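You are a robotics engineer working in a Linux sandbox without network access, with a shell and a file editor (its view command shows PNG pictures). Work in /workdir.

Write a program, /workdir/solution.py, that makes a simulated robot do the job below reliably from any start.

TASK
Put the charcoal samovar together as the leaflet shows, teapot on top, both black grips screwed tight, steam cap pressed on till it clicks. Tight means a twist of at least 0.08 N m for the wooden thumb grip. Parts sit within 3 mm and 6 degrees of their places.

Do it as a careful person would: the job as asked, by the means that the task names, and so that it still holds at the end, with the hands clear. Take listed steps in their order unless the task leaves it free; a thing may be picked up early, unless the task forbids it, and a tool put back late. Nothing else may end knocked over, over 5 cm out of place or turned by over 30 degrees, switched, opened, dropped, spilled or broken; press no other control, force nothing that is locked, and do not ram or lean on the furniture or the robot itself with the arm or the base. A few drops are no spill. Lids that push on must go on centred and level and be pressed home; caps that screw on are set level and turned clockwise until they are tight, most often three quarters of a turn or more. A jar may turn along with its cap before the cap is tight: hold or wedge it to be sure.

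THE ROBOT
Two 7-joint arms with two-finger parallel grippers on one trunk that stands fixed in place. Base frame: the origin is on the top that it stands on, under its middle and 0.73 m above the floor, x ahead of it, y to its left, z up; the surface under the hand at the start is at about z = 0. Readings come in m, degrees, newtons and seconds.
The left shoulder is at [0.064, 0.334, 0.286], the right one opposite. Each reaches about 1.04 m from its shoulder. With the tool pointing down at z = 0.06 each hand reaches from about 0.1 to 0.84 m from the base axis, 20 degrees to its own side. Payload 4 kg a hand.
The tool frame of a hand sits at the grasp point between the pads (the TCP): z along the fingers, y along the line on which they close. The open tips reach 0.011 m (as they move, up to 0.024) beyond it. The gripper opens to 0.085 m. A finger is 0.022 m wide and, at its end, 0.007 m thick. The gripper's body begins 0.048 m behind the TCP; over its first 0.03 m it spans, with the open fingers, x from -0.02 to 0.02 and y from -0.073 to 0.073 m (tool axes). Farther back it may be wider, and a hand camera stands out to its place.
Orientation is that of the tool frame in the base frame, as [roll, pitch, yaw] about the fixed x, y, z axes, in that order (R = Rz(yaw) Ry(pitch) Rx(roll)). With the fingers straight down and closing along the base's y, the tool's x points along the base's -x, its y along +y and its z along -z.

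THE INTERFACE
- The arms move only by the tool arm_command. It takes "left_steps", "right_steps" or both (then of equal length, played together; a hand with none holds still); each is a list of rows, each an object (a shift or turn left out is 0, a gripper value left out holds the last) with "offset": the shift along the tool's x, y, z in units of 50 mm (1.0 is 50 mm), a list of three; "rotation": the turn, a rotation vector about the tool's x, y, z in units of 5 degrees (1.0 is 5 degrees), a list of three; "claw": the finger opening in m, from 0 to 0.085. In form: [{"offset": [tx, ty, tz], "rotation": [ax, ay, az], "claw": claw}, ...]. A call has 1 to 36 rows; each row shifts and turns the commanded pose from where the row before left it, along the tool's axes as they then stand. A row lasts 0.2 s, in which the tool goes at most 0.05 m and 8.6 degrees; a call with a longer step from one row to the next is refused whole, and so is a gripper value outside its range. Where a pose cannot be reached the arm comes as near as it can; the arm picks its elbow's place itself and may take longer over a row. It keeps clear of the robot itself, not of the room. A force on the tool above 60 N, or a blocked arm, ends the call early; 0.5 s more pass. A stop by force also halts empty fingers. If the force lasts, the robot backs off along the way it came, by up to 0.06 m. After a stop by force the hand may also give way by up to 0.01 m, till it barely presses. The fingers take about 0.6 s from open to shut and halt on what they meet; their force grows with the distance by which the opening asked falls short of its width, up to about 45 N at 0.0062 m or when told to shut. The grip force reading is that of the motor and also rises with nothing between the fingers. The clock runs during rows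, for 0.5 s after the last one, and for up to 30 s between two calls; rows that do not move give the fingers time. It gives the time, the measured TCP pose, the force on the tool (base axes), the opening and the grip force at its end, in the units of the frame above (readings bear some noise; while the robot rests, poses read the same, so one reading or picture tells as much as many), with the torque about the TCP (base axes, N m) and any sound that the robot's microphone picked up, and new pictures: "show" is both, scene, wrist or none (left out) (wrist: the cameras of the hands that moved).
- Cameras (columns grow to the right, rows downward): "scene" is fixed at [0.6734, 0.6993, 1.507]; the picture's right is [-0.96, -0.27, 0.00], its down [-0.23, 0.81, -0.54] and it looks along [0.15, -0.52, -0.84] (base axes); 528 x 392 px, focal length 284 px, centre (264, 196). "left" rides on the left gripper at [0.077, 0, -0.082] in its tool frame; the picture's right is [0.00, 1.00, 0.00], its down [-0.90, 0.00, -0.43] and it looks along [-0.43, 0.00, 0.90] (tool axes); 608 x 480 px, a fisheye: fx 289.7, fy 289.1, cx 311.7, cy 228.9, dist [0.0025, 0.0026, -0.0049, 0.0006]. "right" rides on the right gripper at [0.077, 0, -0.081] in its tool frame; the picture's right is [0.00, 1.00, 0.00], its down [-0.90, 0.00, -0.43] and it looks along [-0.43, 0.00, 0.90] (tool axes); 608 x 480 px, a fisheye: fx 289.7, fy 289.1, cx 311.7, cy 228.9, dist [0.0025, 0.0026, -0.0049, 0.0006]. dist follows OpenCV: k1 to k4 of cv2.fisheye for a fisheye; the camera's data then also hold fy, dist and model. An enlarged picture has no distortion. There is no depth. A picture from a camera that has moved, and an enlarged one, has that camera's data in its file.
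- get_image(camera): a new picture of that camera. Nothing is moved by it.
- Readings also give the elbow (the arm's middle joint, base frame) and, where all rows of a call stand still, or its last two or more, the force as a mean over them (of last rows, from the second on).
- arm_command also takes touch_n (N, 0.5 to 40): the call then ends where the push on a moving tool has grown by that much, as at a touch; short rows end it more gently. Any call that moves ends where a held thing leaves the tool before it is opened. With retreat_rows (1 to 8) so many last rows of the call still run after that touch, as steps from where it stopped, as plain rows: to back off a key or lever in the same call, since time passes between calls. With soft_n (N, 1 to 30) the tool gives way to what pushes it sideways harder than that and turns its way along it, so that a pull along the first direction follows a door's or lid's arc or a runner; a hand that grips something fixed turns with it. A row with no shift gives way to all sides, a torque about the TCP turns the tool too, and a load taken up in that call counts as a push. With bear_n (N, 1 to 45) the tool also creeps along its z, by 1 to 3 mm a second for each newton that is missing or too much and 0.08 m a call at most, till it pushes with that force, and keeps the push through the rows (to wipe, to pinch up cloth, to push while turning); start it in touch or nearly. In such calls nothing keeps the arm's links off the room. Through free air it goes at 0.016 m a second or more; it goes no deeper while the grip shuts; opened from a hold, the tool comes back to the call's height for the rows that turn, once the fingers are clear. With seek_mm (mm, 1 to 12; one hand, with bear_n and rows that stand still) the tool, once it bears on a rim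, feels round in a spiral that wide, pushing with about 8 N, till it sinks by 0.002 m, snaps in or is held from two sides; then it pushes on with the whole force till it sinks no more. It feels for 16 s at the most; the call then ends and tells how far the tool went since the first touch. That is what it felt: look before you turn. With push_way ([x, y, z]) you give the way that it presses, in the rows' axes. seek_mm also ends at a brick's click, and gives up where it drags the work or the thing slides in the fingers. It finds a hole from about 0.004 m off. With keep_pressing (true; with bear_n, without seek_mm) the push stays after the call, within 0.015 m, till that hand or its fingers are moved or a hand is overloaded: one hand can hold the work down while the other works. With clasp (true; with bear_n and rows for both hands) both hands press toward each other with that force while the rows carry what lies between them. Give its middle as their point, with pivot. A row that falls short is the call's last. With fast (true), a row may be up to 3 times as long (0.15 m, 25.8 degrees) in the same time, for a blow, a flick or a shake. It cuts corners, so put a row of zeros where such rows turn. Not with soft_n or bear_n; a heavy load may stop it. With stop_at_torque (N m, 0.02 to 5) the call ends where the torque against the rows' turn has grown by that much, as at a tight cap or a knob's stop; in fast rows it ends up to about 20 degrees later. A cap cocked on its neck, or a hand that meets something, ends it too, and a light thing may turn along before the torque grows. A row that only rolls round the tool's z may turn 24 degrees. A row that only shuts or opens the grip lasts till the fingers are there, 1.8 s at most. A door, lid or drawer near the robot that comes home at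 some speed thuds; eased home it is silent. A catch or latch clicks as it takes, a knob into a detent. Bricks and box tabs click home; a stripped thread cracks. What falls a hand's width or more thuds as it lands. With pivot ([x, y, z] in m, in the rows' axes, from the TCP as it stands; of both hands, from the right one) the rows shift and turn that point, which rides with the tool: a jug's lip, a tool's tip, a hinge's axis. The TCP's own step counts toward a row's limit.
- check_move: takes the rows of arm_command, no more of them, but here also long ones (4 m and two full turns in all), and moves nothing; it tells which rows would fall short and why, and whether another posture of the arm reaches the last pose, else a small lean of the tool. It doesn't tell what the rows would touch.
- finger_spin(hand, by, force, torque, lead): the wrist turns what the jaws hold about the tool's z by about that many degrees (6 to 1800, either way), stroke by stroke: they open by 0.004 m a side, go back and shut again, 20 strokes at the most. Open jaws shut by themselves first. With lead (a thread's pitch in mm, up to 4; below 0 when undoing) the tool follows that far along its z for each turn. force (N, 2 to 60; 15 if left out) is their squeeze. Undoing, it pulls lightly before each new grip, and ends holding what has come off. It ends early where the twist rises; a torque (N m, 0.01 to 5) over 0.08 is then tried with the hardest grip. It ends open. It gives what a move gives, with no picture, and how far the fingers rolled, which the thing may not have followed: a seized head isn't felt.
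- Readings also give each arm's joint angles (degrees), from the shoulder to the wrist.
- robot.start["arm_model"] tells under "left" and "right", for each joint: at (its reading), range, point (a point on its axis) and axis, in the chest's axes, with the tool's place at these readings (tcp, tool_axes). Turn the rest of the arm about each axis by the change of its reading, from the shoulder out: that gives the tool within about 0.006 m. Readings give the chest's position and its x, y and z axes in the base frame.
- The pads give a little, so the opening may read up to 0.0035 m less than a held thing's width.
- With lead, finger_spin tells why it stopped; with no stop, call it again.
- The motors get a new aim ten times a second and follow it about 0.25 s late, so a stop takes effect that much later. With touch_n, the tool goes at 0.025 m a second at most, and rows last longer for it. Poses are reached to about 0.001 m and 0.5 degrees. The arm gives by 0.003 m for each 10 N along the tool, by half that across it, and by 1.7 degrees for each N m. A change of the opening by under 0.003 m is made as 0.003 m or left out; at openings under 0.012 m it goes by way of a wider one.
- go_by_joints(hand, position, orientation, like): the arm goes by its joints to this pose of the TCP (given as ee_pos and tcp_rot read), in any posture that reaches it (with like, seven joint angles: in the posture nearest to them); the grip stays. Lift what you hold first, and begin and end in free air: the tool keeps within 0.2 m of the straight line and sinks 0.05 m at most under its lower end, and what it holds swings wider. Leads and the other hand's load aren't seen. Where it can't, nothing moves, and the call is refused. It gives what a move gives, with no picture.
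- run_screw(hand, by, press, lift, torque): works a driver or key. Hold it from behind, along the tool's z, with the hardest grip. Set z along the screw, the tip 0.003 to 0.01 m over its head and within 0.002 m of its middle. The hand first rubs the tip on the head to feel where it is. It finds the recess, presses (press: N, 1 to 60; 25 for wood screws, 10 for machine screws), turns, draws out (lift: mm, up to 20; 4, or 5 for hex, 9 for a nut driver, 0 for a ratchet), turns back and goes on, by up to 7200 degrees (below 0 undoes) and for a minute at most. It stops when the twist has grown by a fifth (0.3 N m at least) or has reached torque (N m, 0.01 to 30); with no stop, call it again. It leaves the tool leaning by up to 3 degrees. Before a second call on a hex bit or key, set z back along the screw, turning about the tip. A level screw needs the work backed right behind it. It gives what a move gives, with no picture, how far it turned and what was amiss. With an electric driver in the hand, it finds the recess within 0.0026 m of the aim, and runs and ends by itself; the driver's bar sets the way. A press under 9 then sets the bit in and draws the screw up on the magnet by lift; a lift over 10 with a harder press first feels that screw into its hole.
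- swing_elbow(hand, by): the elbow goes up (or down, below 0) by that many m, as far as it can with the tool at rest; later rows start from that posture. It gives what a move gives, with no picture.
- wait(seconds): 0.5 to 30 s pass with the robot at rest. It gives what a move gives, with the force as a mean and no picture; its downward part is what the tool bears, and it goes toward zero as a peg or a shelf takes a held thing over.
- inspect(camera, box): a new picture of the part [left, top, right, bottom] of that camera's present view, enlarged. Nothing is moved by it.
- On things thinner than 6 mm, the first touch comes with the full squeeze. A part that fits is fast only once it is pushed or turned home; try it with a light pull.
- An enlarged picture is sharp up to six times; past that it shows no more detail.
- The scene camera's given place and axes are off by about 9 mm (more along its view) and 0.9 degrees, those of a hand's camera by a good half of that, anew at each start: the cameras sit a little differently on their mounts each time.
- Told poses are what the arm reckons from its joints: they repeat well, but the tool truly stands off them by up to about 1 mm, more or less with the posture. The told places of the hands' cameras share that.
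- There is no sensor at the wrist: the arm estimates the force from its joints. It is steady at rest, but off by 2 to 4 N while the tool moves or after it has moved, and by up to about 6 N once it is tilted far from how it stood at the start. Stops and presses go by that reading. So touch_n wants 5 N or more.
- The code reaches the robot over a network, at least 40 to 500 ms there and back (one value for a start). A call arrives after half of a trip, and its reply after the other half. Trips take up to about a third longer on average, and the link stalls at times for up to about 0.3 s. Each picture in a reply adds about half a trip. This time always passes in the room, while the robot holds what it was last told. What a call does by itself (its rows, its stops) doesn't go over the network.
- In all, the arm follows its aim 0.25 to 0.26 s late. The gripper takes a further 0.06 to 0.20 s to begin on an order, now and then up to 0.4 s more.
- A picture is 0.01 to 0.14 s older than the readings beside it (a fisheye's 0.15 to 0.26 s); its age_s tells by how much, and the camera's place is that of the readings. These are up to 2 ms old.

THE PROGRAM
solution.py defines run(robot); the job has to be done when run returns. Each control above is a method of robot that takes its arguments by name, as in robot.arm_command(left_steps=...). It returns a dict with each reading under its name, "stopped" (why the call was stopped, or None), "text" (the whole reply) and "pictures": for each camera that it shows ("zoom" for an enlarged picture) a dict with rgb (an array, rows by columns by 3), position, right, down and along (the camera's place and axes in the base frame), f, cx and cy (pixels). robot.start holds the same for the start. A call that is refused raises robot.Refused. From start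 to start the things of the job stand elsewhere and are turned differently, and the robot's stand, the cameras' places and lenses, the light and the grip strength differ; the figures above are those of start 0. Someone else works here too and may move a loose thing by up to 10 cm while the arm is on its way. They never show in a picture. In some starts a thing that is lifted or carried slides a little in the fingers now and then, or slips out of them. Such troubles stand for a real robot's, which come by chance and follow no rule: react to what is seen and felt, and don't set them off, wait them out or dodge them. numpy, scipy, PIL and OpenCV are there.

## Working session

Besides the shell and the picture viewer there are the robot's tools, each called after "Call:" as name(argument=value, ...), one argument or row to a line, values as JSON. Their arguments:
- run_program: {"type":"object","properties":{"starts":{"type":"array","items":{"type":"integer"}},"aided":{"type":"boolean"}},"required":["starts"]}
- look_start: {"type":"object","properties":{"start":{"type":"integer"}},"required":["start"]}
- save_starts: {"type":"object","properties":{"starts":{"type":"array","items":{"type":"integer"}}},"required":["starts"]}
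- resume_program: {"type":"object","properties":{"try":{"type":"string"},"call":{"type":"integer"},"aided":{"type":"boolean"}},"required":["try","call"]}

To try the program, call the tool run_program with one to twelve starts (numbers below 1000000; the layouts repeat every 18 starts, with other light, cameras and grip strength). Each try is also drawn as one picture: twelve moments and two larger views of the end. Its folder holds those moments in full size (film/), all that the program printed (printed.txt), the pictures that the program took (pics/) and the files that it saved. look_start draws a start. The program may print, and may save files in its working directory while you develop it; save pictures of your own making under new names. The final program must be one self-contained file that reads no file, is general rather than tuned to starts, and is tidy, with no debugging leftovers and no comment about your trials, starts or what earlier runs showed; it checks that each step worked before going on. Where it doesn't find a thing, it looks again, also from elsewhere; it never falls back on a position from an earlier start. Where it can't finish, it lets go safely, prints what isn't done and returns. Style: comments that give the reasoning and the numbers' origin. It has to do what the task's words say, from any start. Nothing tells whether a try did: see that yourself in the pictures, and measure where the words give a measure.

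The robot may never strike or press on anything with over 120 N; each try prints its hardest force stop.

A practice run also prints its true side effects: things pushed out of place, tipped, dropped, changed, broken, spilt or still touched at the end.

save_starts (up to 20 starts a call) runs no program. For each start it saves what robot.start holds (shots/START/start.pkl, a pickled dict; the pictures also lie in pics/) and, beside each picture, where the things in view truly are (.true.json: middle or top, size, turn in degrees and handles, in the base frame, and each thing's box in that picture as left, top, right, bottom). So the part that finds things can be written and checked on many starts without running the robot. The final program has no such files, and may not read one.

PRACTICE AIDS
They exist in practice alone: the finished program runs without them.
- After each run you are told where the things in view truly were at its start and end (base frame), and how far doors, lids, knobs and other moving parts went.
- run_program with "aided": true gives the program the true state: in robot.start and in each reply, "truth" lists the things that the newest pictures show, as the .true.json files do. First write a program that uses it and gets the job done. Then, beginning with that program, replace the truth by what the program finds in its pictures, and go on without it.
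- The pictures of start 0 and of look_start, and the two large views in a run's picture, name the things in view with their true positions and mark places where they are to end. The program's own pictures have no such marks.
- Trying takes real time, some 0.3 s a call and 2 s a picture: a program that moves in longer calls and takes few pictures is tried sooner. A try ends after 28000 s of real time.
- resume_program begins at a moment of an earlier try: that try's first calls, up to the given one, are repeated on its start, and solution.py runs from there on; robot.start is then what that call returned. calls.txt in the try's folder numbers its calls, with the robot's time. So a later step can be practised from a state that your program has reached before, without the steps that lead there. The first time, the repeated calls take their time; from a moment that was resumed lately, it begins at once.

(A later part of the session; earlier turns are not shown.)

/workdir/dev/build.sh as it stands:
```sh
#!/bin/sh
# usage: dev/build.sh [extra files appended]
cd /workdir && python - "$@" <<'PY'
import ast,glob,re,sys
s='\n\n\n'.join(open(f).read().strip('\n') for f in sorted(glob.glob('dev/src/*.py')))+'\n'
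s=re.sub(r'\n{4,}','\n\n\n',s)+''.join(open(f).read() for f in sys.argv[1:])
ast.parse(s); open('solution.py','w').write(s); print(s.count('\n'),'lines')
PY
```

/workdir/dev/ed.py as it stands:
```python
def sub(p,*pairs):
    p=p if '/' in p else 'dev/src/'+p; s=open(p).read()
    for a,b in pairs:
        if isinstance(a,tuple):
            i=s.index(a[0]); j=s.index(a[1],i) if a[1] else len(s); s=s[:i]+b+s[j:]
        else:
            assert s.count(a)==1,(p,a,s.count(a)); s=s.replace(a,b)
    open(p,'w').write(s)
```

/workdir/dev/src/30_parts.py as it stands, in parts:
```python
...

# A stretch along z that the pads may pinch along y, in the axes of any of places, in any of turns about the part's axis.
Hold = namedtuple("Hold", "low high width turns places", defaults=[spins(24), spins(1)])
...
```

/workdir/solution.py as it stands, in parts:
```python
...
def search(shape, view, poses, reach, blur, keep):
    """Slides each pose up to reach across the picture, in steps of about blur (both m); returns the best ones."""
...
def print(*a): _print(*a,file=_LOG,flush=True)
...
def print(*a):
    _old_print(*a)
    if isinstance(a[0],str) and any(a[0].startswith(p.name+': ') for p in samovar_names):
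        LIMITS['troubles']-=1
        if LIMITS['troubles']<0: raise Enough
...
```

```bash
cd /workdir && grep -n "49.7" dev/src/30_parts.py && cat dev/src/50_arm.py dev/src/60_scene.py
```

```text
99:    handle = [(-35, 0, 49.7), (-56, 0, 54.8), (-63.6, 0, 52.3), (-68.3, 0, 45.3), (-68, 0, 33), (-61.5, 0, 25.2),


# ---------------------------------------------------------------- one arm

UPPER_ARM, FOREARM, WRIST = 0.4209, 0.3144, 0.3096  # from the joints' places in robot.start["arm_model"]
PACE = 0.04  # m to a row in free air: four fifths of what is allowed


def lean_of(tools):
    return angle_between(tools[..., :3, 2], -Z)


def way_out(tools):
    """The way by which a hand comes and goes: straight up, or if one pad is clearly higher, up along the pads."""
    slope = tools[..., 2:3, 1]
    return unit(Z - slope * (np.abs(slope) > 0.1) * tools[..., :3, 1])


def withdrawn(tools, distance):
    return shift(np.expand_dims(distance, -1) * way_out(tools)) @ tools


def lean_and_yaw(poses):
    """Splits tool poses into the swing from straight down (a rotation vector) and the heading of x before it."""
    x, z = poses[..., :3, 0], poses[..., :3, 2]
    return (unit(np.cross(-Z, z)) * angle_between(-Z, z)[..., None],
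            heading(x + x[..., 2:] / (1.0001 - z[..., 2:]) * (z - Z)))


def tool_pose(position, yaw, lean=np.zeros(3)):
    return shift(position) @ turn(lean) @ standing((0, 0, 0), yaw + np.pi) @ DOWN


def rows_needed(path, pace=PACE):
    """How many rows it takes to each pose of a path, with at most pace (m) and 7.5 degrees to a row."""
    steps = inverse(path[:-1]) @ path[1:]
    return np.cumsum([0, *np.maximum(np.linalg.norm(steps[:, :3, 3], axis=1) / pace,
                                     np.linalg.norm(rotation_vector(steps), axis=1) / (7.5 * DEG))])


class Arm:
    def __init__(self, robot, side):
        self.robot, self.side = robot, side
        start = robot.start
        chest = frame(np.transpose(start["chest axes"]), start["chest position"])
        self.shoulder = carry(chest, start["arm_model"][side]["point"][1])
        self.lens = start["pictures"][side]
        self.fix = np.eye(4)  # the camera's true place in its told axes
        self.load = self.held = None  # the part in the fingers, and its pose in the tool's axes
        self.clicked = False
        # Home lies beside the work and above the leaflet, with every joint far from its end.
        outward = np.sign(self.shoulder[1]) * 25 * DEG
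        self.home = tool_pose(self.shoulder + 0.42 * level(outward) + 0.085 * Z, outward)
        self.note(start)

    def note(self, reply):
        """Takes in a reply. Returns whether it ended at the touch or the twist that was asked for."""
        self.reply, self.opening = reply, reply[self.side + "_opening"]
        axes = Rotation.from_euler("xyz", reply[self.side + "_tcp_rot"], degrees=True).as_matrix()
        self.pose = frame(axes, reply[self.side + "_ee_pos"])
        self.clicked |= any(sound in str(reply.get("heard")) for sound in ("snap", "click"))
        if reply["stopped"] and "asked" not in reply["stopped"]:
            raise Trouble(f"the {self.side} arm was stopped ({reply['stopped']})")
        return bool(reply["stopped"])

    def forearm(self, poses):
        """With the elbow up: the wrist's place as seen from the shoulder, and the direction from the elbow to it."""
        wrist = poses[..., :3, 3] - WRIST * poses[..., :3, 2] - self.shoulder
        span = np.linalg.norm(wrist, axis=-1, keepdims=True)
        pitch = np.arcsin(wrist[..., 2:] / span) - np.arccos(
            np.clip((span ** 2 + FOREARM ** 2 - UPPER_ARM ** 2) / (2 * span * FOREARM), -1, 1))
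        return wrist, np.cos(pitch) * level(heading(wrist)) + np.sin(pitch) * Z

    def posture(self, poses):
        """The span from shoulder to wrist, the wrist's bearing and bend, and the tool's roll."""
        wrist, along = self.forearm(poses)
        return (np.linalg.norm(wrist, axis=-1), heading(wrist), angle_between(along, poses[..., :3, 2]),
                wrap(lean_and_yaw(poses)[1] - heading(wrist)))

    def forearm_points(self, poses, swings=(-25, 0, 25)):
        """Points on the forearm (48 mm in radius), with the elbow swung aside from its top by each of swings."""
        wrist, along = self.forearm(poses)
        side = unit(np.cross(Z, wrist))
        grid = [(-back, *0.048 * level(t * DEG)[:2]) for back in np.arange(-0.03, FOREARM + 0.05, 0.04)
                for t in range(0, 360, 45)]
        points = grid @ np.stack([along, side, np.cross(side, along)], -2)
        return (self.shoulder + wrist)[..., None, :] + np.concatenate(
            [carry(turn(unit(wrist) * angle * DEG), points) for angle in swings], -2)

    def bulk(self, poses):
        """Points on the hand, its load and the forearm, for each of the tool's poses."""
        points = hand_points(self.opening, 14)
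        if self.load:
            points = np.concatenate([points, carry(self.held, self.load.shape.cloud)])
        return np.concatenate([carry(poses, points), self.forearm_points(poses)], -2)

    def strain(self, poses):
        """How near tool poses come to the joints' ends: 0 at ease, about 1 at a limit, infinite beyond it."""
        span, _, bend, roll = self.posture(poses)
        # The elbow's range gives spans of 0.25 to 0.735 m; the wrist bends by 117 and rolls by 175 degrees.
        room = np.array([(span - 0.26) / 0.05, (0.725 - span) / 0.04, (115 * DEG - bend) / (12 * DEG),
                         (165 * DEG - np.abs(roll)) / (80 * DEG)])
        return np.where((room > 0).all(0), (np.maximum(1 - room, 0) ** 2).sum(0), np.inf)

    def rows(self, poses):
        steps = inverse(np.array([self.pose, *poses[:-1]])) @ poses
        return [{"offset": list(offset / 0.05), "rotation": list(vector / (5 * DEG))}
                for offset, vector in zip(steps[:, :3, 3], rotation_vector(steps))]

    def command(self, rows, **options):
        return self.note(self.robot.arm_command(**{self.side + "_steps": rows}, **options))

    def can_follow(self, poses):
        return "fall short" not in self.robot.check_move(**{self.side + "_steps": self.rows(poses)})["text"]

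    def curve(self, goal, count, first=np.zeros(3), second=np.zeros(3)):
        """Poses from here to goal along a cubic curve, whose two control points are pulled off the straight line."""
        u = np.linspace(0, 1, count)[:, None]
        ends = np.array([self.pose, goal])
        (here, there), (leans, yaws), (_, bearings, _, rolls) = ends[:, :3, 3], lean_and_yaw(ends), self.posture(ends)
        position = here + u * (there - here) + 3 * u * (1 - u) * ((1 - u) * first + u * second)
        # Going by the wrist's roll, not by the shorter way round, keeps the last joint off its end.
        sweep = wrap(yaws[1] - yaws[0])
        if abs(sweep) > 20 * DEG:
            sweep = rolls[1] - rolls[0] + wrap(bearings[1] - bearings[0])
        return tool_pose(position, yaws[0] + u[:, 0] * sweep, leans[0] + u * (leans[1] - leans[0]))

    def follow(self, path, pace=PACE, **options):
        """Runs along a dense path. Returns whether a touch ended it."""
        effort = rows_needed(path, pace)
        ends = np.linspace(0, effort[-1], int(effort[-1] / 31) + 2)
        for begin, end in zip(ends, ends[1:]):
            # Two slower rows ease each end of a call, and two that stand still let the arm settle.
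            count = int(end - begin) + 3
            speed = np.minimum(np.minimum(np.arange(1, count + 1), np.arange(count, 0, -1)), 3)
            marks = np.searchsorted(effort, begin + (end - begin) * np.cumsum(speed) / speed.sum() - 1e-9)
            if self.command(self.rows(path[marks]) + [{}] * 2, **options):
                return True
        return False

    def slide(self, goal, pace=0.02, **options):
        """Goes straight to goal."""
        return self.follow(self.curve(goal, 1000), pace, **options)

    def short_of(self, tool):
        return (self.pose - tool)[:3, 3] @ way_out(tool)

    def sink(self, tool, high, low, pace, force):
        """Goes to high over tool and on down to low, or to a touch. It is one call, as each adds 0.3 mm of error."""
        path = np.concatenate([self.curve(withdrawn(tool, high), 200), withdrawn(tool, np.linspace(high, low, 800))])
        # A push that grows slowly may pass unfelt, but the arm yields to it and stays short of its aim.
        return self.follow(path, pace, touch_n=force) or self.short_of(path[-1]) > 2.5 * MM

    def fingers(self, opening):
        self.command([{"claw": float(min(opening, OPEN))}])

    def lift_elbow(self):
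        """Swings the elbow back to its top, if it has strayed from there."""
        wrist, along = self.forearm(self.pose)
        if np.linalg.norm(self.shoulder + wrist - FOREARM * along - self.reply[self.side + "_elbow"]) > 0.07:
            with contextlib.suppress(self.robot.Refused):  # it is as high as it can get
                self.note(self.robot.swing_elbow(hand=self.side, by=0.3))

    def unwind(self):
        """Goes home by the joints, into the posture with the elbow up and the wrist's roll in mid range."""
        angles = Rotation.from_matrix(self.home[:3, :3]).as_euler("xyz", degrees=True)
        self.note(self.robot.go_by_joints(hand=self.side, position=list(self.home[:3, 3]), orientation=list(angles),
                                          like=[-25, 15, 0, 80, 0, 85, 0]))

    def view(self, picture):
        view = View(picture, self.fix)
        hide_hand(view, self.opening)
        # The camera's told place is steadier than the tool's reading.
        self.pose = view.told @ inverse(MOUNT)
        return view

    def glance(self):
        return self.view(self.robot.get_image(camera=self.side)["pictures"][self.side])

    def look(self, point, radius):
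        """An enlarged picture of the ball of that radius round point."""
        x, y, z = carry(inverse(self.pose @ MOUNT @ self.fix), point)
        # The fisheye maps angles off its axis evenly to pixels; a box under 102 px would show no more detail.
        middle = [self.lens["cx"], self.lens["cy"]] + self.lens["f"] * np.arctan2(np.hypot(x, y), z) * unit([x, y])
        half = np.clip(1.08 * self.lens["f"] * np.arctan2(radius, np.linalg.norm([x, y, z])), 51, 220)
        middle = np.clip(middle, half, np.array(self.lens["rgb"].shape[1::-1]) - half)
        box = [int(v) for v in (*(middle - half), *(middle + half))]
        picture = self.robot.inspect(camera=self.side, box=box)["pictures"]["zoom"]
        # A very wide box, once straightened, shows less in its middle than the whole picture does.
        return self.view(picture) if picture["f"] > self.lens["f"] else self.glance()


# ---------------------------------------------------------------- the table, and ways across it

class Scene:
    """What is known to stand where, and how an arm gets about among it."""

    def __init__(self, robot):
        self.robot, self.random = robot, np.random.default_rng(0)
        self.arms = [Arm(robot, "left"), Arm(robot, "right")]
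        self.body, self.parts = samovar_set()
        self.key, self.cover, *self.grips, self.cap = self.parts[:5]
        self.pot, self.infuser, self.lid = self.parts[7:]
        self.board, self.peg, self.leaflet = furnishings()
        self.refused = []  # (arm, pose) that the arm turned out not to reach
        # The robot's own feet: one under each shoulder, and its mast at the origin.
        self.posts = [Thing("post", Shape([rod((0, 0, 0), (0, 0, 340), 52)]), shift(place * (1, 1, 0)))
                      for place in (np.zeros(3), *(arm.shoulder for arm in self.arms))]

    def things(self, *but):
        """All that stands somewhere known, apart from the board."""
        carried = [arm.load for arm in self.arms]
        carried += [part for part in self.parts if part.mounted and part.host in carried]
        return [thing for thing in (self.body, *self.parts, self.peg, self.leaflet, *self.posts)
                if thing.pose is not None and thing not in (*but, *carried)]

    def riders(self, thing):
        return [part for part in self.parts if part.mounted and part.host is thing]

    def move(self, thing, pose):
        """Notes a new pose of a thing, and takes what is mounted on it along."""
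        for part in self.riders(thing):
            self.move(part, pose @ inverse(thing.pose) @ part.pose)
        thing.pose = pose

    def with_fittings(self, thing):
        """A thing as one with the pieces mounted on it whose places do not hang on how any part has turned."""
        carried, whole = [thing], {"edged": list(thing.shape.edged), "tubes": list(thing.shape.tubes)}
        members = {thing}
        for part in self.parts:  # hosts come before what they carry
            if part.mounted and not part.doubted and part.host in carried:
                carried.append(part)
                for kind, pieces in whole.items():
                    for profile, pose in getattr(part.shape, kind):
                        pose = inverse(thing.pose) @ part.pose @ pose
                        if (part.round and part.host is thing) or apart(pose[:3, 3], 0) < 5 * MM:
                            pieces.append((profile, pose))
                            members.add(part)
        whole = Thing(thing.name, Shape(*whole.values(), blunt=thing.shape.blunt / DEG), thing.pose)
        whole.members = members
        return whole

    def gap(self, points, things):
        """The least distance of each group of points (last two axes) from the things, up to FAR."""
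        flat = points.reshape(-1, 3)
        gap, low, high = np.full(len(flat), FAR), flat.min(0), flat.max(0)
        for thing in things:
            if np.linalg.norm(thing.middle - np.clip(thing.middle, low, high)) < thing.shape.radius + FAR:
                gap = np.minimum(gap, thing.shape.distance(carry(inverse(thing.pose), flat)))
        return gap.reshape(points.shape[:-1]).min(-1)

    def ground(self, points, margin=2 * MM):
        """The height of the table or the board under points; the board counts as margin wider."""
        if self.leaflet.pose is None:  # until the tallest thing has been found, it may stand anywhere
            return np.full(points.shape[:-1], self.leaflet.shape.high[2])
        return BOARD_TOP * (np.abs(carry(inverse(self.board.pose), points)[..., :2]) < BOARD_HALF + margin).all(-1)

    def height(self, points):
        """The least height of each group of points over the ground."""
        return (points[..., 2] - self.ground(points)).min(-1)

    def route(self, arm, goal):
        """Clear curves to goal, as the pulls on their control points, the shortest first."""
        random = np.random.default_rng(0)
        across = (goal[:3, 3] - arm.pose[:3, 3]) * (1, 1, 0) / 3
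        choices = []
        for size in np.linspace(0, 1, 160):
            # Most curves rise first and come down last; some also bow sideways, round what is too tall to cross.
            bow = size * random.normal(0, 0.14, 3) * (1, 1, 0)
            pulls = [bow + size * (random.normal(0, 0.04, 3) + random.uniform(0, 0.45) * Z)
                     + random.uniform(0, min(1, 4 * size)) * sign * across for sign in (-1, 1)]
            path = arm.curve(goal, 40, *pulls)
            run = np.cumsum([0, *np.linalg.norm(np.diff(path[:, :3, 3], axis=0), axis=1)])
            strain = arm.strain(path[2:])
            if np.isfinite(strain).all():
                choices.append((run[-1] + 0.05 * strain.mean(), pulls, path, run))
        for _, pulls, path, run in sorted(choices, key=lambda choice: choice[0]):
            points = arm.bulk(path)
            gap = np.minimum(self.gap(points, self.things()), self.height(points))
            # A way keeps 25 mm off everything, except where its ends are nearer than that.
            needed = np.minimum(np.minimum(gap[0] + 0.25 * run, gap[-1] + 0.25 * (run[-1] - run)) - 2 * MM, 25 * MM)
            if (gap >= needed).all():
                yield pulls

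    def travel(self, arm, goal, onward=()):
        """Takes the hand to goal by a clear way, if it can go on from there through the poses onward."""
        for pulls in itertools.islice(self.route(arm, goal), 4):
            if arm.can_follow(np.array([*arm.curve(goal, 21, *pulls)[1:], *onward])):
                self.go_along(arm, arm.curve(goal, 1501, *pulls), [goal, *onward][-1])
                return True
        return False

    def go_along(self, arm, path, purpose):
        """Follows a path. If the arm is blocked, it backs off, and the pose that it was bound for is given up."""
        # As the hand turns, the elbow may swing out by 90 degrees. Where the forearm could then touch something,
        # the arm halts every five rows to lift the elbow.
        points = arm.forearm_points(path[::30], (-90, -70, -50, 50, 70, 90))
        risky = np.minimum(self.gap(points, self.things()), self.height(points)) < 20 * MM
        effort, halts = rows_needed(path), []
        for k in 30 * np.flatnonzero(risky[1:]):
            if not halts or effort[k + 30] - effort[halts[-1]] > 5:
                halts.append(k)
        for begin, end in itertools.pairwise(sorted({0, *halts, len(path) - 1})):
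            if begin in halts:
                arm.lift_elbow()
            try:
                arm.follow(path[begin:end + 1])
            except Trouble:
                if "left the tool" not in arm.reply["stopped"]:
                    self.refused.append((arm, purpose))
                    done = np.abs(path - arm.pose).sum((1, 2)).argmin()
                    arm.follow(path[done::-1][:500], PACE / 2)
                raise
        if risky[-1]:
            arm.lift_elbow()

    def step_back(self):
        """Takes both hands from their start, level and over everything, to near home, and sets the joints in order."""
        for arm in self.arms:
            arm.follow(arm.curve(frame(arm.pose[:3, :3], arm.home[:3, 3] * (1, 0.8, 1)), 500))
            arm.unwind()

    def go_home(self, arm):
        if not self.travel(arm, arm.home):
            raise Trouble(f"the {arm.side} arm finds no way home")

    def reach(self, arm, goal, onward=()):
        """Travels with the other arm out of the way. If no way leads there, it tries again from home, unwound."""
        for other in self.arms:
            if other is not arm and np.linalg.norm(other.pose[:3, 3] - other.home[:3, 3]) > 0.03:
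                self.go_home(other)
        if self.travel(arm, goal, onward):
            return True
        self.go_home(arm)
        if not arm.load:
            arm.unwind()
        return self.travel(arm, goal, onward)

    def vantage(self, point, distance, radius=0.02, arms=None, unlike=()):
        """Takes a camera to where it sees a ball round point from about that distance; returns its arm.

        It looks as nearly straight down as is easy, and at least 25 degrees otherwise than the views in unlike.
        """
        random, count, choices = self.random, 1500, []
        for arm in arms or self.arms:
            slant = random.uniform(0, 50 * DEG, count)
            back = np.sin(slant)[:, None] * level(random.uniform(0, 2 * np.pi, count)) + np.outer(np.cos(slant), Z)
            eyes = point + back * distance * random.uniform(0.9, 1.3, (count, 1))
            lean = random.normal(0, 12 * DEG, (count, 3)) * (1, 1, 0) + 0.5 * np.cross(-Z, -back)
            tools = tool_pose(eyes, heading(point - arm.shoulder) + random.uniform(-2.4, 2.4, count), lean)
            tools = tools @ shift(-MOUNT[:3, 3])
            # The picture is free from about 20 degrees outward of the fingers' line to 30 inward, where they show.
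            x, y, z = np.einsum("nij,ni->jn", tools[:, :3, :3], -back)
            spare = np.minimum(25 * DEG - np.abs(np.arctan2(x, z) + 5 * DEG), 40 * DEG - np.abs(np.arctan2(y, z)))
            good = (spare > min(radius / distance, 18 * DEG)) & (self.height(carry(tools, [0.03 * Z])) > 0.015)
            for view in unlike:
                good &= angle_between(back, view.camera[:3, 3] - point) > 25 * DEG
            tools, eyes = tools[good], eyes[good]
            # Best is an easy posture with an upright hand, a steep and near view, and a short way to get there.
            cost = (arm.strain(tools) + (slant[good] / (35 * DEG)) ** 2 + (lean_of(tools) / (50 * DEG)) ** 2
                    + 4 * np.linalg.norm(eyes - point, axis=1) + 1.5 * apart(tools[:, :3, 3], arm.pose[:3, 3])
                    + 0.2 * np.linalg.norm(rotation_vector(inverse(arm.pose) @ tools), axis=1))
            choices += [(c, arm, tool, eye) for c, tool, eye in zip(cost, tools, eyes) if np.isfinite(c)]
        clear = ((cost, arm, tool, eye) for cost, arm, tool, eye in sorted(choices, key=lambda choice: choice[0])
                 if self.gap(arm.bulk(tool), self.things()) > 20 * MM)
        # Whatever stands near the line of sight, other than the thing looked at, adds to the cost.
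        others, ranked = [thing for thing in self.things() if np.linalg.norm(thing.middle - point) > 0.01], []
        for cost, arm, tool, eye in itertools.islice(clear, 100):
            sight = self.gap(np.linspace(point + 0.04 * unit(eye - point), eye, 25), others)
            ranked.append((cost + 60 * max(min(radius, FAR) - sight, 0), arm, tool))
        for _, arm, tool in sorted(ranked, key=lambda choice: choice[0])[:6]:
            if self.reach(arm, tool):
                return arm
        raise Trouble("no place to look from is within reach")
```

```bash
cd /workdir && export OMP_NUM_THREADS=1 && sed -i "s/tg=Target(S.free_places(p)@shift(-p.middle\*(1,1,0)-S.ground(p.middle)\*Z)@p.pose,False,30\*MM,1.5\*MM,MOST_LEAN,SPARE,False)/tg=board_target(S.free_places(p)@shift(-p.middle*(1,1,0)-S.ground(p.middle)*Z)@p.pose,False,1.5*MM)/" dev/t28.py && (timeout 540 python dev/t28.py 11 4 > /tmp/mc1.txt 2>&1 & timeout 540 python dev/t28.py 12 4 > /tmp/mc2.txt 2>&1; wait); cat /tmp/mc1.txt /tmp/mc2.txt
```

```text
 2 tap key        tilt 100 b  16 a-119 d 97: r61>40 w35 c8.9[0] r0>0 w4 c1.8 SEAT 1s
 2 eft thumb grip tilt  77 b-115 a 110 d110: l47>30 w23 c4.7 SEAT 1s
 2 steam cap      tilt   0 b 168 a  33 d101: l40>40 w16 c5.6[0] l0>0 w16 c2.0 SEAT 4s
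 2 chimney damper tilt   0 b-138 a  87 d128: r10>10 w14 c2.1 SEAT 1s
 2 teapot crown   tilt   0 b -89 a 136 d112: r20>20 w58 c2.2 SEAT 2s
 2 leaf infuser   tilt   0 b-101 a 124 d104: DRAW(29 ways 21s) l50 w51 l0>0 w51 c4.2 SEAT 43s
 2 teapot cover   tilt   0 b-174 a  51 d 95: l40>40 w51 c7.1[0] l0>0 w14 c1.5 SEAT 8s
 8 tap key        tilt 100 b  64 a-162 d115: l40>40 w35 c7.5[100] l51>50 w35 c8.2[0] r0>0 w4 c1.8 SEAT 1s
 8 eft thumb grip tilt  77 b 164 a -62 d123: r39>38 w23 c4.5[0] r0>0 w23 c1.4 SEAT 1s
 8 steam cap      tilt 135 b-135 a  -1 d119: r47>30 w16 c4.2[90] r40>35 w16 c4.0[0] r0>0 w16 c2.0 SEAT 2s
 8 chimney damper tilt   0 b -41 a  93 d106: r20>20 w14 c2.9 SEAT 2s
 8 teapot crown   tilt  80 b   7 a 141 d108: DRAW(1 ways 19s) l50 w66 l50>30 w58 c3.9 SEAT 29s
 8 leaf infuser   tilt  82 b-108 a  26 d102: r35>43 w51 c6.0[0] r0>0 w51 c4.2 SEAT 3s
 8 teapot cover   tilt 139 b 154 a -72 d120: r49>26 w51 c6.4[0] r0>0 w14 c1.4 SEAT 1s
 5 tap key        tilt 100 b 111 a-117 d 81: DRAW(15 ways 13s) l40 w58 r41>60 w35 c8.4[0] l0>0 w4 c2.2 SEAT 16s
 5 eft thumb grip tilt 180 b  76 a-152 d111: r40>35 w23 c4.3[77] r47>30 w23 c4.4 SEAT 1s
 5 steam cap      tilt   0 b-130 a   2 d108: r60>60 w16 c9.2[0] r0>0 w16 c2.0 SEAT 4s
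 5 chimney damper tilt   0 b-178 a -46 d102: r50>50 w14 c5.7[0] r0>0 w14 c1.6 SEAT 5s
 5 teapot crown   tilt 180 b -89 a  43 d126: l40>35 w58 c4.2[80] l33>45 w58 c3.9[0] l0>0 w58 c1.0 SEAT 3s
 5 leaf infuser   tilt   0 b -78 a  54 d 97: DRAW(11 ways 21s) l60 w51 l0>0 w51 c4.2 SEAT 40s
 5 teapot cover   tilt 139 b  85 a-143 d114: l55>26 w51 c7.6[0] l0>0 w14 c1.4 SEAT 1s
17 tap key        tilt 100 b-104 a  29 d 98: DRAW(4 ways 16s) r50 w43 r51>50 w35 c8.5[0] r0>0 w4 c2.0 SEAT 23s
17 eft thumb grip tilt 180 b-126 a   7 d126: r30>45 w23 c4.4[77] r47>30 w23 c4.8 SEAT 2s
17 steam cap      tilt   0 b  47 a 180 d129: l10>10 w16 c2.4 SEAT 1s
17 chimney damper tilt  65 b 156 a -71 d 82: r65>70 w37 c13.3[65] r35>30 w14 c3.7 SEAT 12s
17 teapot crown   tilt  80 b  63 a-164 d130: r51>30 w58 c4.3 SEAT 0s
17 leaf infuser   tilt 180 b 101 a-126 d 89: l40>35 w42 c5.0[82] r42>33 w51 c5.3[0] r0>0 w51 c4.2 SEAT 5s
17 teapot cover   tilt   0 b  42 a 175 d114: r10>10 w14 c2.5 SEAT 1s
10 tap key        tilt 100 b  12 a  76 d131: r50>50 w35 c8.9[100] r20>20 w35 c4.5[100] l41>60 w35 c8.8[0] r0>0 w4 c1.9 SEAT 2s
10 eft thumb grip tilt 180 b  11 a  75 d 79: DRAW(12 ways 16s) l50 w23 l50>25 w23 c4.3[77] r47>30 w23 c4.5 SEAT 34s
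10 steam cap      tilt   0 b  24 a  88 d 91: l50>50 w16 c6.0[0] r0>0 w16 c2.1 SEAT 6s
10 chimney damper tilt   0 b   4 a  68 d 84: l50>50 w37 c9.2[0] l0>0 w14 c1.8 SEAT 8s
10 teapot crown   tilt   0 b 127 a-169 d131: r10>10 w58 c1.4 SEAT 1s
10 leaf infuser   tilt   0 b 116 a-180 d 98: l20>20 w51 c4.2[0] l0>0 w51 c4.2 SEAT 10s
10 teapot cover   tilt 180 b -71 a  -7 d117: l30>45 w51 c6.3[139] r39>36 w51 c6.0[0] r0>0 w14 c1.4 SEAT 5s
 7 tap key        tilt 100 b  24 a-117 d119: DRAW(0 ways 10s) NO WAY 10s
 7 eft thumb grip tilt  77 b -10 a-151 d 71: DRAW(0 ways 18s) NO WAY 23s
 7 steam cap      tilt 180 b 137 a  -4 d112: r40>35 w16 c3.9[90] r40>35 w16 c4.0[0] r0>0 w16 c2.0 SEAT 2s
 7 chimney damper tilt   0 b 164 a  23 d128: r30>30 w14 c4.4 SEAT 1s
 7 teapot crown   tilt  80 b-180 a  39 d 95: l55>30 w58 c5.2 SEAT 0s
 7 leaf infuser   tilt   0 b   0 a-141 d 84: DRAW(0 ways 17s) NO WAY 27s
 7 teapot cover   tilt 180 b  13 a-128 d111: DRAW(0 ways 16s) NO WAY 44s
 4 tap key        tilt 100 b -73 a 148 d102: DRAW(15 ways 16s) l40 w43 r51>50 w35 c8.3[0] r0>0 w4 c2.1 SEAT 24s
 4 eft thumb grip tilt   0 b -67 a 154 d134: l10>10 w23 c2.0 SEAT 1s
 4 steam cap      tilt   0 b 114 a -25 d 79: r30>30 w16 c5.6 SEAT 1s
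 4 chimney damper tilt 180 b 155 a  16 d 79: DRAW(0 ways 16s) NO WAY 34s
 4 teapot crown   tilt  80 b 123 a -16 d125: r24>55 w58 c4.2[0] r0>0 w58 c1.0 SEAT 1s
 4 leaf infuser   tilt   0 b-107 a 114 d 86: DRAW(4 ways 22s) l70 w51 r0>0 w51 c4.2 SEAT 37s
 4 teapot cover   tilt   0 b-170 a  51 d118: l30>30 w14 c3.5 SEAT 1s
17 tap key        tilt 100 b -92 a  41 d101: DRAW(11 ways 16s) l60 w50 r1>1 w35 c3.5[100] r51>50 w35 c8.4[0] r0>0 w4 c1.9 SEAT 19s
17 eft thumb grip tilt   0 b-176 a -43 d 96: r40>40 w23 c4.7[0] r0>0 w23 c1.5 SEAT 4s
17 steam cap      tilt   0 b-170 a -37 d116: r30>30 w16 c4.0 SEAT 2s
17 chimney damper tilt   0 b-114 a  19 d122: r20>20 w14 c2.5 SEAT 2s
17 teapot crown   tilt   0 b -12 a 121 d 97: r40>40 w58 c3.9[0] r0>0 w58 c1.0 SEAT 5s
17 leaf infuser   tilt   0 b 105 a-122 d128: l0>0 w51 c5.0 SEAT 8s
17 teapot cover   tilt 180 b 168 a -59 d133: r40>35 w51 c6.0[139] r39>36 w51 c6.0[0] r0>0 w14 c1.4 SEAT 3s
```

```bash
cd /workdir && dev/build.sh && awk 'length>120{print FILENAME": "FNR": "length}' dev/src/*.py; python -m pyflakes solution.py 2>&1 | head; cat dev/src/10_math.py dev/src/20_shape.py dev/src/35_hand.py; cat /tmp/chk.py
```

```text
2166 lines
dev/src/30_parts.py: 8: 121
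python3.13: No module named pyflakes
"""Puts a charcoal samovar together as its leaflet shows.

Every thing on the table is modelled by its turned profiles, and is found by fitting the model's edges to the pictures
of the hand cameras. A part is measured where it lies, in the fingers and on its seat. One that cannot be taken straight
to its seat is first set down more nearly upright. After any trouble the hands are freed, the scene is looked at again,
and the work goes on with the first part of the leaflet that is not done.
"""

import contextlib
import functools
import itertools
from collections import namedtuple

import cv2
import numpy as np
from scipy.optimize import least_squares
from scipy.spatial.transform import Rotation

MM = 0.001
DEG = np.pi / 180
X, Y, Z = np.eye(3)


class Trouble(Exception):
    """A step did not go as planned; another look and another attempt may mend it."""


class Stuck(Exception):
    """All that might have mended it has been tried."""


# ---------------------------------------------------------------- rigid motions (4 x 4 matrices, metres, radians)

def unit(v):
    v = np.asarray(v, float)
    return v / (np.linalg.norm(v, axis=-1, keepdims=True) + 1e-12)


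def frame(rotation=np.eye(3), position=(0, 0, 0)):
    """A pose, or a stack of poses if either argument is a stack."""
    pose = np.zeros(np.broadcast_shapes(np.shape(rotation)[:-2], np.shape(position)[:-1]) + (4, 4))
    pose[..., :3, :3], pose[..., :3, 3], pose[..., 3, 3] = rotation, position, 1
    return pose


def shift(v):
    return frame(position=v)


def turn(vector):
    return frame(Rotation.from_rotvec(vector).as_matrix())


def raised(pose, height):
    return shift(np.multiply.outer(height, Z)) @ pose


def inverse(pose):
    return np.linalg.inv(pose)


def carry(pose, points):
    """Points as moved by a pose, or by each of a stack of poses."""
    if pose.ndim > 2:
        return np.asarray(points) @ pose[..., :3, :3].swapaxes(-1, -2) + pose[..., None, :3, 3]
    return np.asarray(points) @ pose[:3, :3].T + pose[:3, 3]


def nudge(x):
    """The small motion with shift x[:3] and rotation vector x[3:6]."""
    return frame(cv2.Rodrigues(np.asarray(x[3:6], float))[0], x[:3])


def rotation_vector(pose):
    return Rotation.from_matrix(pose[..., :3, :3]).as_rotvec()


def swing(a, b):
    """The smallest turn that takes direction a to direction b."""
    axis = np.cross(a, b)
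    if np.linalg.norm(axis) < 1e-9:
        axis = np.cross(a, X if abs(a[0]) < 0.9 else Y)
    return turn(unit(axis) * angle_between(a, b))


def angle_between(a, b):
    return np.arccos(np.clip((unit(a) * unit(b)).sum(-1), -1, 1))


def heading(v):
    return np.arctan2(v[..., 1], v[..., 0])


def level(angle):
    return np.stack([np.cos(angle), np.sin(angle), np.zeros_like(angle)], -1)


def wrap(angle):
    return (angle + np.pi) % (2 * np.pi) - np.pi


def standing(position, yaw=0.0):
    return shift(position) @ turn(np.multiply.outer(yaw, Z))


def spins(count):
    """Turns about z that divide the full circle evenly."""
    return standing((0, 0, 0), np.arange(count) * 2 * np.pi / count)


def is_flat(pose):
    return abs(pose[2, 2]) > np.cos(0.1 * DEG)


def alike(a, b, distance, angle):
    return np.linalg.norm(a[:3, 3] - b[:3, 3]) < distance and np.linalg.norm(rotation_vector(inverse(a) @ b)) < angle


def nearest(poses, pose):
    return poses[np.abs(poses - pose).sum((1, 2)).argmin()]


def upright(pose, height):
    """The pose stood straight, with its origin at that height."""
    return standing((*pose[:2, 3], height), heading(pose[:3, 0]))


def apart(a, b):
    """The distance of two places as seen from above."""
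    return np.linalg.norm((np.asarray(a) - b)[..., :2], axis=-1)



# ---------------------------------------------------------------- shapes and the edges that they show

def lathe(profile, at=(0, 0, 0), axis=Z):
    """A turned piece. Its closed profile is (radius, height) pairs in mm: out along the foot, up, and back in."""
    return np.reshape(profile, (-1, 2)) * MM, shift(np.array(at) * MM) @ swing(Z, unit(axis))


def rod(a, b, radius):
    length = np.linalg.norm(np.subtract(b, a))
    return lathe([0, 0, radius, 0, radius, length, 0, length], a, np.subtract(b, a))


def bent_rod(corners, radius):
    return [rod(a, b, radius) for a, b in zip(corners, corners[1:])]


def block(low, high, pose=np.eye(4)):
    """A box between two opposite corners (mm), as half its size and the pose of its middle."""
    return np.subtract(high, low) * MM / 2, pose @ shift(np.add(high, low) * MM / 2)


FAR = 30 * MM  # gaps wider than this are all alike


class Shape:
    """A rigid thing of turned pieces, tubes (their ends draw no edge), wires (edges only) and blocks (bulk only).

    Corners of a profile that turn by less than blunt degrees look rounded, and show only where they form the outline.
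    """

    def __init__(self, pieces=(), tubes=(), wires=(), blocks=(), blunt=40):
        self.blunt, self.edged, self.tubes = blunt * DEG, pieces, tubes
        self.pieces, self.wires, self.blocks = [*pieces, *tubes], np.reshape(wires, (-1, 2, 3)) * MM, blocks
        rings, bands = [], []
        cloud = [carry(pose, half * np.array(list(itertools.product((-1, 1), repeat=3)))) for half, pose in blocks]
        for k, (profile, pose) in enumerate(self.pieces):
            cloud.append(carry(pose, np.concatenate([r * level(np.arange(0, 2 * np.pi, min(0.008 / r, 0.5))) + z * Z
                                                     for r, z in profile if r > 0])))
            ahead = np.roll(profile, -1, 0)
            normal = unit((ahead - profile) @ [[0, -1], [1, 0]])
            for i, (r, z) in enumerate(profile):
                if max(r, ahead[i, 0]) > 0:
                    bands.append([*pose[:3, 3], *pose[:3, 2], r, z, *ahead[i], *normal[i]])
                if r > 0 and k < len(pieces):
                    rings.append((pose, r, z, normal[i - 1], normal[i]))
        self.rings, self.bands, self.sampled = rings, np.reshape(bands, (-1, 12)), {}
        self.clouds, self.cloud = cloud, np.concatenate(cloud)
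        self.low, self.high = self.cloud.min(0), self.cloud.max(0)
        self.middle = (self.low + self.high) / 2
        self.radius = np.linalg.norm(self.cloud - self.middle, axis=1).max()

    def split(self):
        """The shape as two: the round core on its axis, and the details that stick out of that and show its turn."""
        return [Shape(*([(profile, pose) for profile, pose in kind if (np.abs(pose[:2, 2:]).max() < 1e-4) == on_axis]
                        for kind in (self.edged, self.tubes))) for on_axis in (True, False)]

    def distance(self, points):
        """How far points (own axes) are outside the shape, up to FAR; below zero inside."""
        gap = np.full(len(points), FAR)
        near = np.flatnonzero(((points > self.low - FAR) & (points < self.high + FAR)).all(1))
        for profile, pose in self.pieces if len(near) else ():
            x, y, z = ((points[near] - pose[:3, 3]) @ pose[:3, :3]).T
            flat = np.column_stack([np.hypot(x, y), z])
            close = ((flat > profile.min(0) - FAR) & (flat < profile.max(0) + FAR)).all(1)
            dr, dz = flat[close].T[..., None] - profile.T[:, None]
            run_r, run_z = (np.roll(profile, -1, 0) - profile).T
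            s = np.clip((dr * run_r + dz * run_z) / (run_r ** 2 + run_z ** 2), 0, 1)
            # A point is inside the profile if an odd number of its sides lie farther out at that height.
            walls_beyond = (((dz < 0) != (dz < run_z)) & ((dr * run_z < dz * run_r) == (run_z > 0))).sum(1)
            here = np.hypot(dr - s * run_r, dz - s * run_z).min(1) * (1 - 2 * (walls_beyond % 2))
            gap[near[close]] = np.minimum(gap[near[close]], here)
        for half, pose in self.blocks:
            over = np.abs((points[near] - pose[:3, 3]) @ pose[:3, :3]) - half
            gap[near] = np.minimum(gap[near], np.linalg.norm(np.maximum(over, 0), axis=1) + np.minimum(over.max(1), 0))
        return gap

    def ring_points(self, step):
        """Points round every corner of the profiles, with their tangents and the normals of the two faces there."""
        if step not in self.sampled:
            out = [np.zeros((0, 4, 3))]
            for pose, r, z, before, after in self.rings:
                t = np.linspace(0, 2 * np.pi, max(8, int(2 * np.pi * r / step)), endpoint=False)[:, None]
                outward, axis = np.cos(t) * pose[:3, 0] + np.sin(t) * pose[:3, 1], pose[:3, 2]
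                out.append(np.stack([pose[:3, 3] + r * outward + z * axis, np.cross(axis, outward),
                                     before[0] * outward + before[1] * axis,
                                     after[0] * outward + after[1] * axis], 1))
            self.sampled[step] = np.concatenate(out).transpose(1, 0, 2)
        return self.sampled[step]

    def hits(self, eye, points):
        """Where the rays from eye (0) through points (1) meet the surface: (rays, bands, 2), inf for a miss."""
        centre, axis, (r0, z0, r1, z1, nr, nz) = self.bands[:, :3], self.bands[:, 3:6], self.bands[:, 6:].T
        ray, off = points - eye, eye - centre
        # Each band lies on the cone nr * r = k0 + k1 * t along a ray; squared, that is a quadratic in t.
        z_eye, z_ray = (off * axis).sum(1), ray @ axis.T
        rr = (ray * ray).sum(1)[:, None] - z_ray ** 2, ray @ off.T - z_eye * z_ray, (off * off).sum(1) - z_eye ** 2
        k0, k1 = nr * r0 + nz * (z0 - z_eye), -nz * z_ray
        a, b, c = nr ** 2 * rr[0] - k1 ** 2, nr ** 2 * rr[1] - k0 * k1, nr ** 2 * rr[2] - k0 ** 2
        square = np.where(np.abs(nr) < 1e-6, 0, b * b - a * c)
        out = []
        for sign in (-1, 1):
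            t = (-b + sign * np.sqrt(np.maximum(square, 0))) / (a + 1e-30)
            dr = np.sqrt(np.maximum(rr[0] * t * t + 2 * rr[1] * t + rr[2], 0)) - r0
            dz = z_eye + t * z_ray - z0
            along = (dr * (r1 - r0) + dz * (z1 - z0)) / ((r1 - r0) ** 2 + (z1 - z0) ** 2)
            real = (square >= 0) & (t > 0) & (along >= 0) & (along <= 1) & (np.abs(dr * nr + dz * nz) < 1e-5)
            out.append(np.where(real, t, np.inf))
        return np.stack(out, 2)

    def edges(self, eye, step):
        """The edges seen from eye (own axes), about step apart: points, tangents, outward normals, is-outline."""
        step = 1.25 ** round(np.log(step) / np.log(1.25))
        point, tangent, before, after = self.ring_points(step)
        front = [((eye - point) * n).sum(1) > 0 for n in (before, after)]
        keep = (front[0] != front[1]) | (front[0] & ((before * after).sum(1) < np.cos(self.blunt)))
        found = [(point[keep], tangent[keep], unit(before + after)[keep])]
        for band in self.bands:  # an outward band draws the two lines along which the view grazes it
            centre, axis, (r0, z0, r1, z1, nr, nz) = band[:3], band[3:6], band[6:]
            height = (eye - centre) @ axis
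            toward = eye - centre - height * axis
            graze = (nr * r0 - nz * (height - z0)) / (nr * np.linalg.norm(toward) + 1e-12)
            count = round(np.hypot(r1 - r0, z1 - z0) / step)
            if nr > 0 and abs(graze) < 1 and count:
                toward, s = unit(toward), (np.arange(count)[:, None] + 0.5) / count
                sideways = np.sqrt(1 - graze ** 2) * np.cross(axis, toward)
                for outward in (graze * toward + sideways, graze * toward - sideways):
                    run = (r1 - r0) * outward + (z1 - z0) * axis
                    found.append((centre + r0 * outward + z0 * axis + s * run, unit(run) + 0 * s,
                                  nr * outward + nz * axis + 0 * s))
        for a, b in self.wires:
            count = max(1, round(np.linalg.norm(b - a) / step))
            s = (np.arange(count)[:, None] + 0.5) / count
            found.append((a + s * (b - a), unit(b - a) + 0 * s, Z + 0 * s))
        point, tangent, normal = (np.concatenate(v) for v in zip(*found))
        first = self.hits(eye, point + 0.08 * MM * normal).min((1, 2), initial=np.inf)
        seen = first > 1
        return point[seen], tangent[seen], normal[seen], np.isinf(first[seen])



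# ---------------------------------------------------------------- the hand's outline (tool axes)

OPEN = 0.085
DOWN = turn(Y * np.pi)
# A hand camera's nominal pose in the tool's axes.
MOUNT = frame(np.column_stack([Y, unit([-0.9028, 0, -0.43]), unit([-0.43, 0, 0.9028])]), (0.0769, 0, -0.0818))
PAD_HALF = 11 * MM


def tip_reach(opening):
    """How far the finger tips stand beyond the TCP: the pads swing on 57 mm links, from 11 mm (open) to 24 mm."""
    return np.sqrt(0.05715 ** 2 - (opening / 2 - 0.0049) ** 2) - 0.0326


def hand_bars(opening):
    """The hand as bars, in mm: the two ends (y, z) of the middle line, half the width, and the span in x."""
    face, tip = opening / 2 / MM, tip_reach(opening) / MM
    joint, elbow = (face + 8, tip - 45), (face + 26, tip - 50)
    finger = [((face + 3.3, tip), (face + 3.3, tip - 37.5), 3.3, -11, 11),
              ((face + 10, tip - 6), (face + 10, tip - 42), 3.5, -7.5, 7.5),
              ((face + 7, tip - 38), (12.7, -80), 7, -19, 19),
              (joint, (face + 32, tip - 50), 7, -13.5, 13.5),
              (elbow, (63, -108 + 1.4 * tip), 7, -14, 14)]
    mirrored = [((-a[0], a[1]), (-b[0], b[1]), *rest) for a, b, *rest in finger]
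    return finger + mirrored + [((0, -46), (0, -78), 27, -17, 17), ((0, -78), (0, -140), 40, -36, 36)]


# The wrist, the camera, and the block on the other side.
UNSEEN_BARS = [((0, -140), (0, -300), 43, -43, 43), ((0, -72), (0, -126), 20, 36, 90),
               ((0, -78), (0, -140), 16, -52, -36)]


def bar_points(bar, gap):
    """Points on a bar's surface, at most gap (mm) apart."""
    a, b, half, x0, x1 = np.array(bar[0], float), np.array(bar[1], float), *bar[2:]
    counts = [int(size / gap) + 2 for size in (np.linalg.norm(b - a), 2 * half, x1 - x0)]
    grid = np.stack(np.meshgrid(*[np.linspace(0, 1, n) for n in counts]), -1).reshape(-1, 3)
    s, t, u = grid[((grid == 0) | (grid == 1)).any(1)].T
    flat = a + s[:, None] * (b - a) + (2 * t[:, None] - 1) * half * (unit(b - a) @ [[0, 1], [-1, 0]])
    return np.column_stack([x0 + u * (x1 - x0), flat]) * MM


@functools.lru_cache(64)
def hand_points(opening, gap):
    """Points on the hand's surface: gap (mm) apart on the fingers, twice that on the bulkier pieces behind them."""
    return np.concatenate([bar_points(bar, gap if bar[2] < 10 else 2 * gap)
                           for bar in hand_bars(opening) + UNSEEN_BARS])


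def tip_points(opening):
    """Points on the pads' ends, where a grasp is tightest; the inner ones keep 1.5 mm off what is pinched."""
    across = np.linspace(-PAD_HALF, PAD_HALF, 9)
    return np.array([(x, side * (opening / 2 + depth * MM), tip_reach(opening))
                     for side in (-1, 1) for depth, xs in ((1.5, across), (6.6, across[::8])) for x in xs])
import numpy as np
R={722:[(0.481,-0.018,-135),(0.432,0.031,-135),(0.504,-0.039,-135),(0.503,-0.04),(0.504,-0.039,-135),(0.504,-0.039),(0.503,-0.039),(0.542,0.0),(0.465,-0.079),(0.465,-0.001)],
728:[(0.429,-0.067,134),(0.478,-0.019,134),(0.408,-0.089,134),(0.408,-0.089),(0.408,-0.089,134),(0.408,-0.088),(0.408,-0.088),(0.446,-0.128),(0.369,-0.049),(0.447,-0.051)],
733:[(0.432,-0.063,135),(0.48,-0.014,134),(0.41,-0.085,135),(0.411,-0.084),(0.411,-0.084,135),(0.411,-0.084),(0.411,-0.084),(0.449,-0.124),(0.371,-0.046),(0.449,-0.046)],
735:[(0.408,-0.029,-150),(0.373,0.031,-147),(0.423,-0.055,-150),(0.424,-0.055),(0.424,-0.056,-150),(0.424,-0.055),(0.425,-0.056),(0.375,-0.083),(0.47,-0.027),(0.395,-0.008)],
736:[(0.509,-0.014,-44),(0.462,-0.063,135),(0.53,0.009,-44),(0.53,0.008),(0.53,0.009,-44),(0.531,0.009),(0.531,0.009),(0.57,-0.029),(0.491,0.047),(0.492,-0.03)],
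727:[(0.488,-0.152,-141),(0.444,-0.098,-141),(0.508,-0.175,-141),(0.508,-0.176),(0.509,-0.176,-141),(0.509,-0.175),(0.509,-0.175),(0.465,-0.21),(0.551,-0.141),(0.473,-0.132)],
726:[(0.512,-0.033,46),(0.562,-0.08,-134),(0.489,-0.011,46),(0.49,-0.012),(0.489,-0.012,46),(0.49,-0.012),(0.49,-0.012),(0.451,-0.051),(0.527,0.029),(0.529,-0.049)],
732:[(0.45,-0.085,-132),(0.399,-0.038,48),(0.472,-0.106,-132),(0.473,-0.105),(0.472,-0.105,-132),(0.471,-0.105),(0.472,-0.106),(0.509,-0.065),(0.435,-0.147),(0.431,-0.069)],
725:[(0.521,0.002,131),(0.573,0.048,131),(0.498,-0.018,132),(0.498,-0.018),(0.498,-0.018,131),(0.497,-0.019),(0.497,-0.019),(0.535,-0.059),(0.462,0.023),(0.539,0.019)],
737:[(0.436,-0.06,133),(0.487,-0.012,-47),(0.414,-0.081,133),(0.414,-0.081),(0.413,-0.082,133),(0.413,-0.082),(0.413,-0.081),(0.376,-0.041),(0.452,-0.121),(0.454,-0.043)]}
names='key cover crown pot inf lid g g cap'.split()
for k,r in R.items():
    y=np.radians(r[0][2]); ex=np.array([np.cos(y),np.sin(y)]); ey=np.array([-ex[1],ex[0]]); ax=np.array(r[0][:2])+0.0305*ey
    want=[[(0,-100)],[(0,0)],[(0,0)],[(0,0)],[(0,0)],[(0,0)],[(55,0),(-55,0)],[(55,0),(-55,0)],[(0,-55)]]
    out=[]
    for n,p,w in zip(names,r[1:],want):
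        d=(np.array(p[:2])-ax)*1e3; l=np.array([d@ex,d@ey]); e=min(np.linalg.norm(l-q) for q in w)
        m=180 if n=='key' else 360
        out.append('%s %.1f'%(n,e)+(' %d°'%((p[2]-r[0][2]+m/2)%m-m/2) if len(p)>2 else ''))
    print(k,' | '.join(out))
```

```bash
cd /workdir && python - <<'E'
exec(open('dev/ed.py').read())
sub('30_parts.py',("# A stretch along z that the pads may pinch along y, in the axes of any of places, in any of turns about the part's axis.",
"# A stretch along z that the pads may pinch along y: in the axes of any of places, in any of turns about the axis."))
E
dev/build.sh && awk 'length>120{print FILENAME": "FNR": "length}' solution.py; python - <<'E'
import ast,re
s=open('/workdir/solution.py').read()
t=ast.parse(s)
defs=[n.name for n in ast.walk(t) if isinstance(n,(ast.FunctionDef,ast.ClassDef))]
defs+=[x.id for n in t.body if isinstance(n,ast.Assign) for tg in n.targets for x in ast.walk(tg) if isinstance(x,ast.Name)]
print('unused:',[d for d in set(defs) if len(re.findall(r'\b'+d+r'\b',s))<2])
print([l for l in s.splitlines() if re.search(r'\b(open|pickle|truth|start ?\d|run \d)\(?',l) and 'opening' not in l][:20])
E
cp solution.py dev/final_061.py; rm -rf dev/src_bak061; cp -r dev/src dev/src_bak061
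```

```text
2166 lines
unused: []
['    """How far the finger tips stand beyond the TCP: the pads swing on 57 mm links, from 11 mm (open) to 24 mm."""', '        """Measures how the arm\'s camera sits on its mount, from four views of the open body. Returns these."""', '# let go, how far the hand may lean there, and how much wider the fingers may open.', '    """Whether the opened hand clears the part itself on its way down to tool, or up from there."""', '        """Opens the fingers a little, rises clear and opens them wide."""', '        """Leaves the hand empty, open and in free air, whatever it was doing."""']
```

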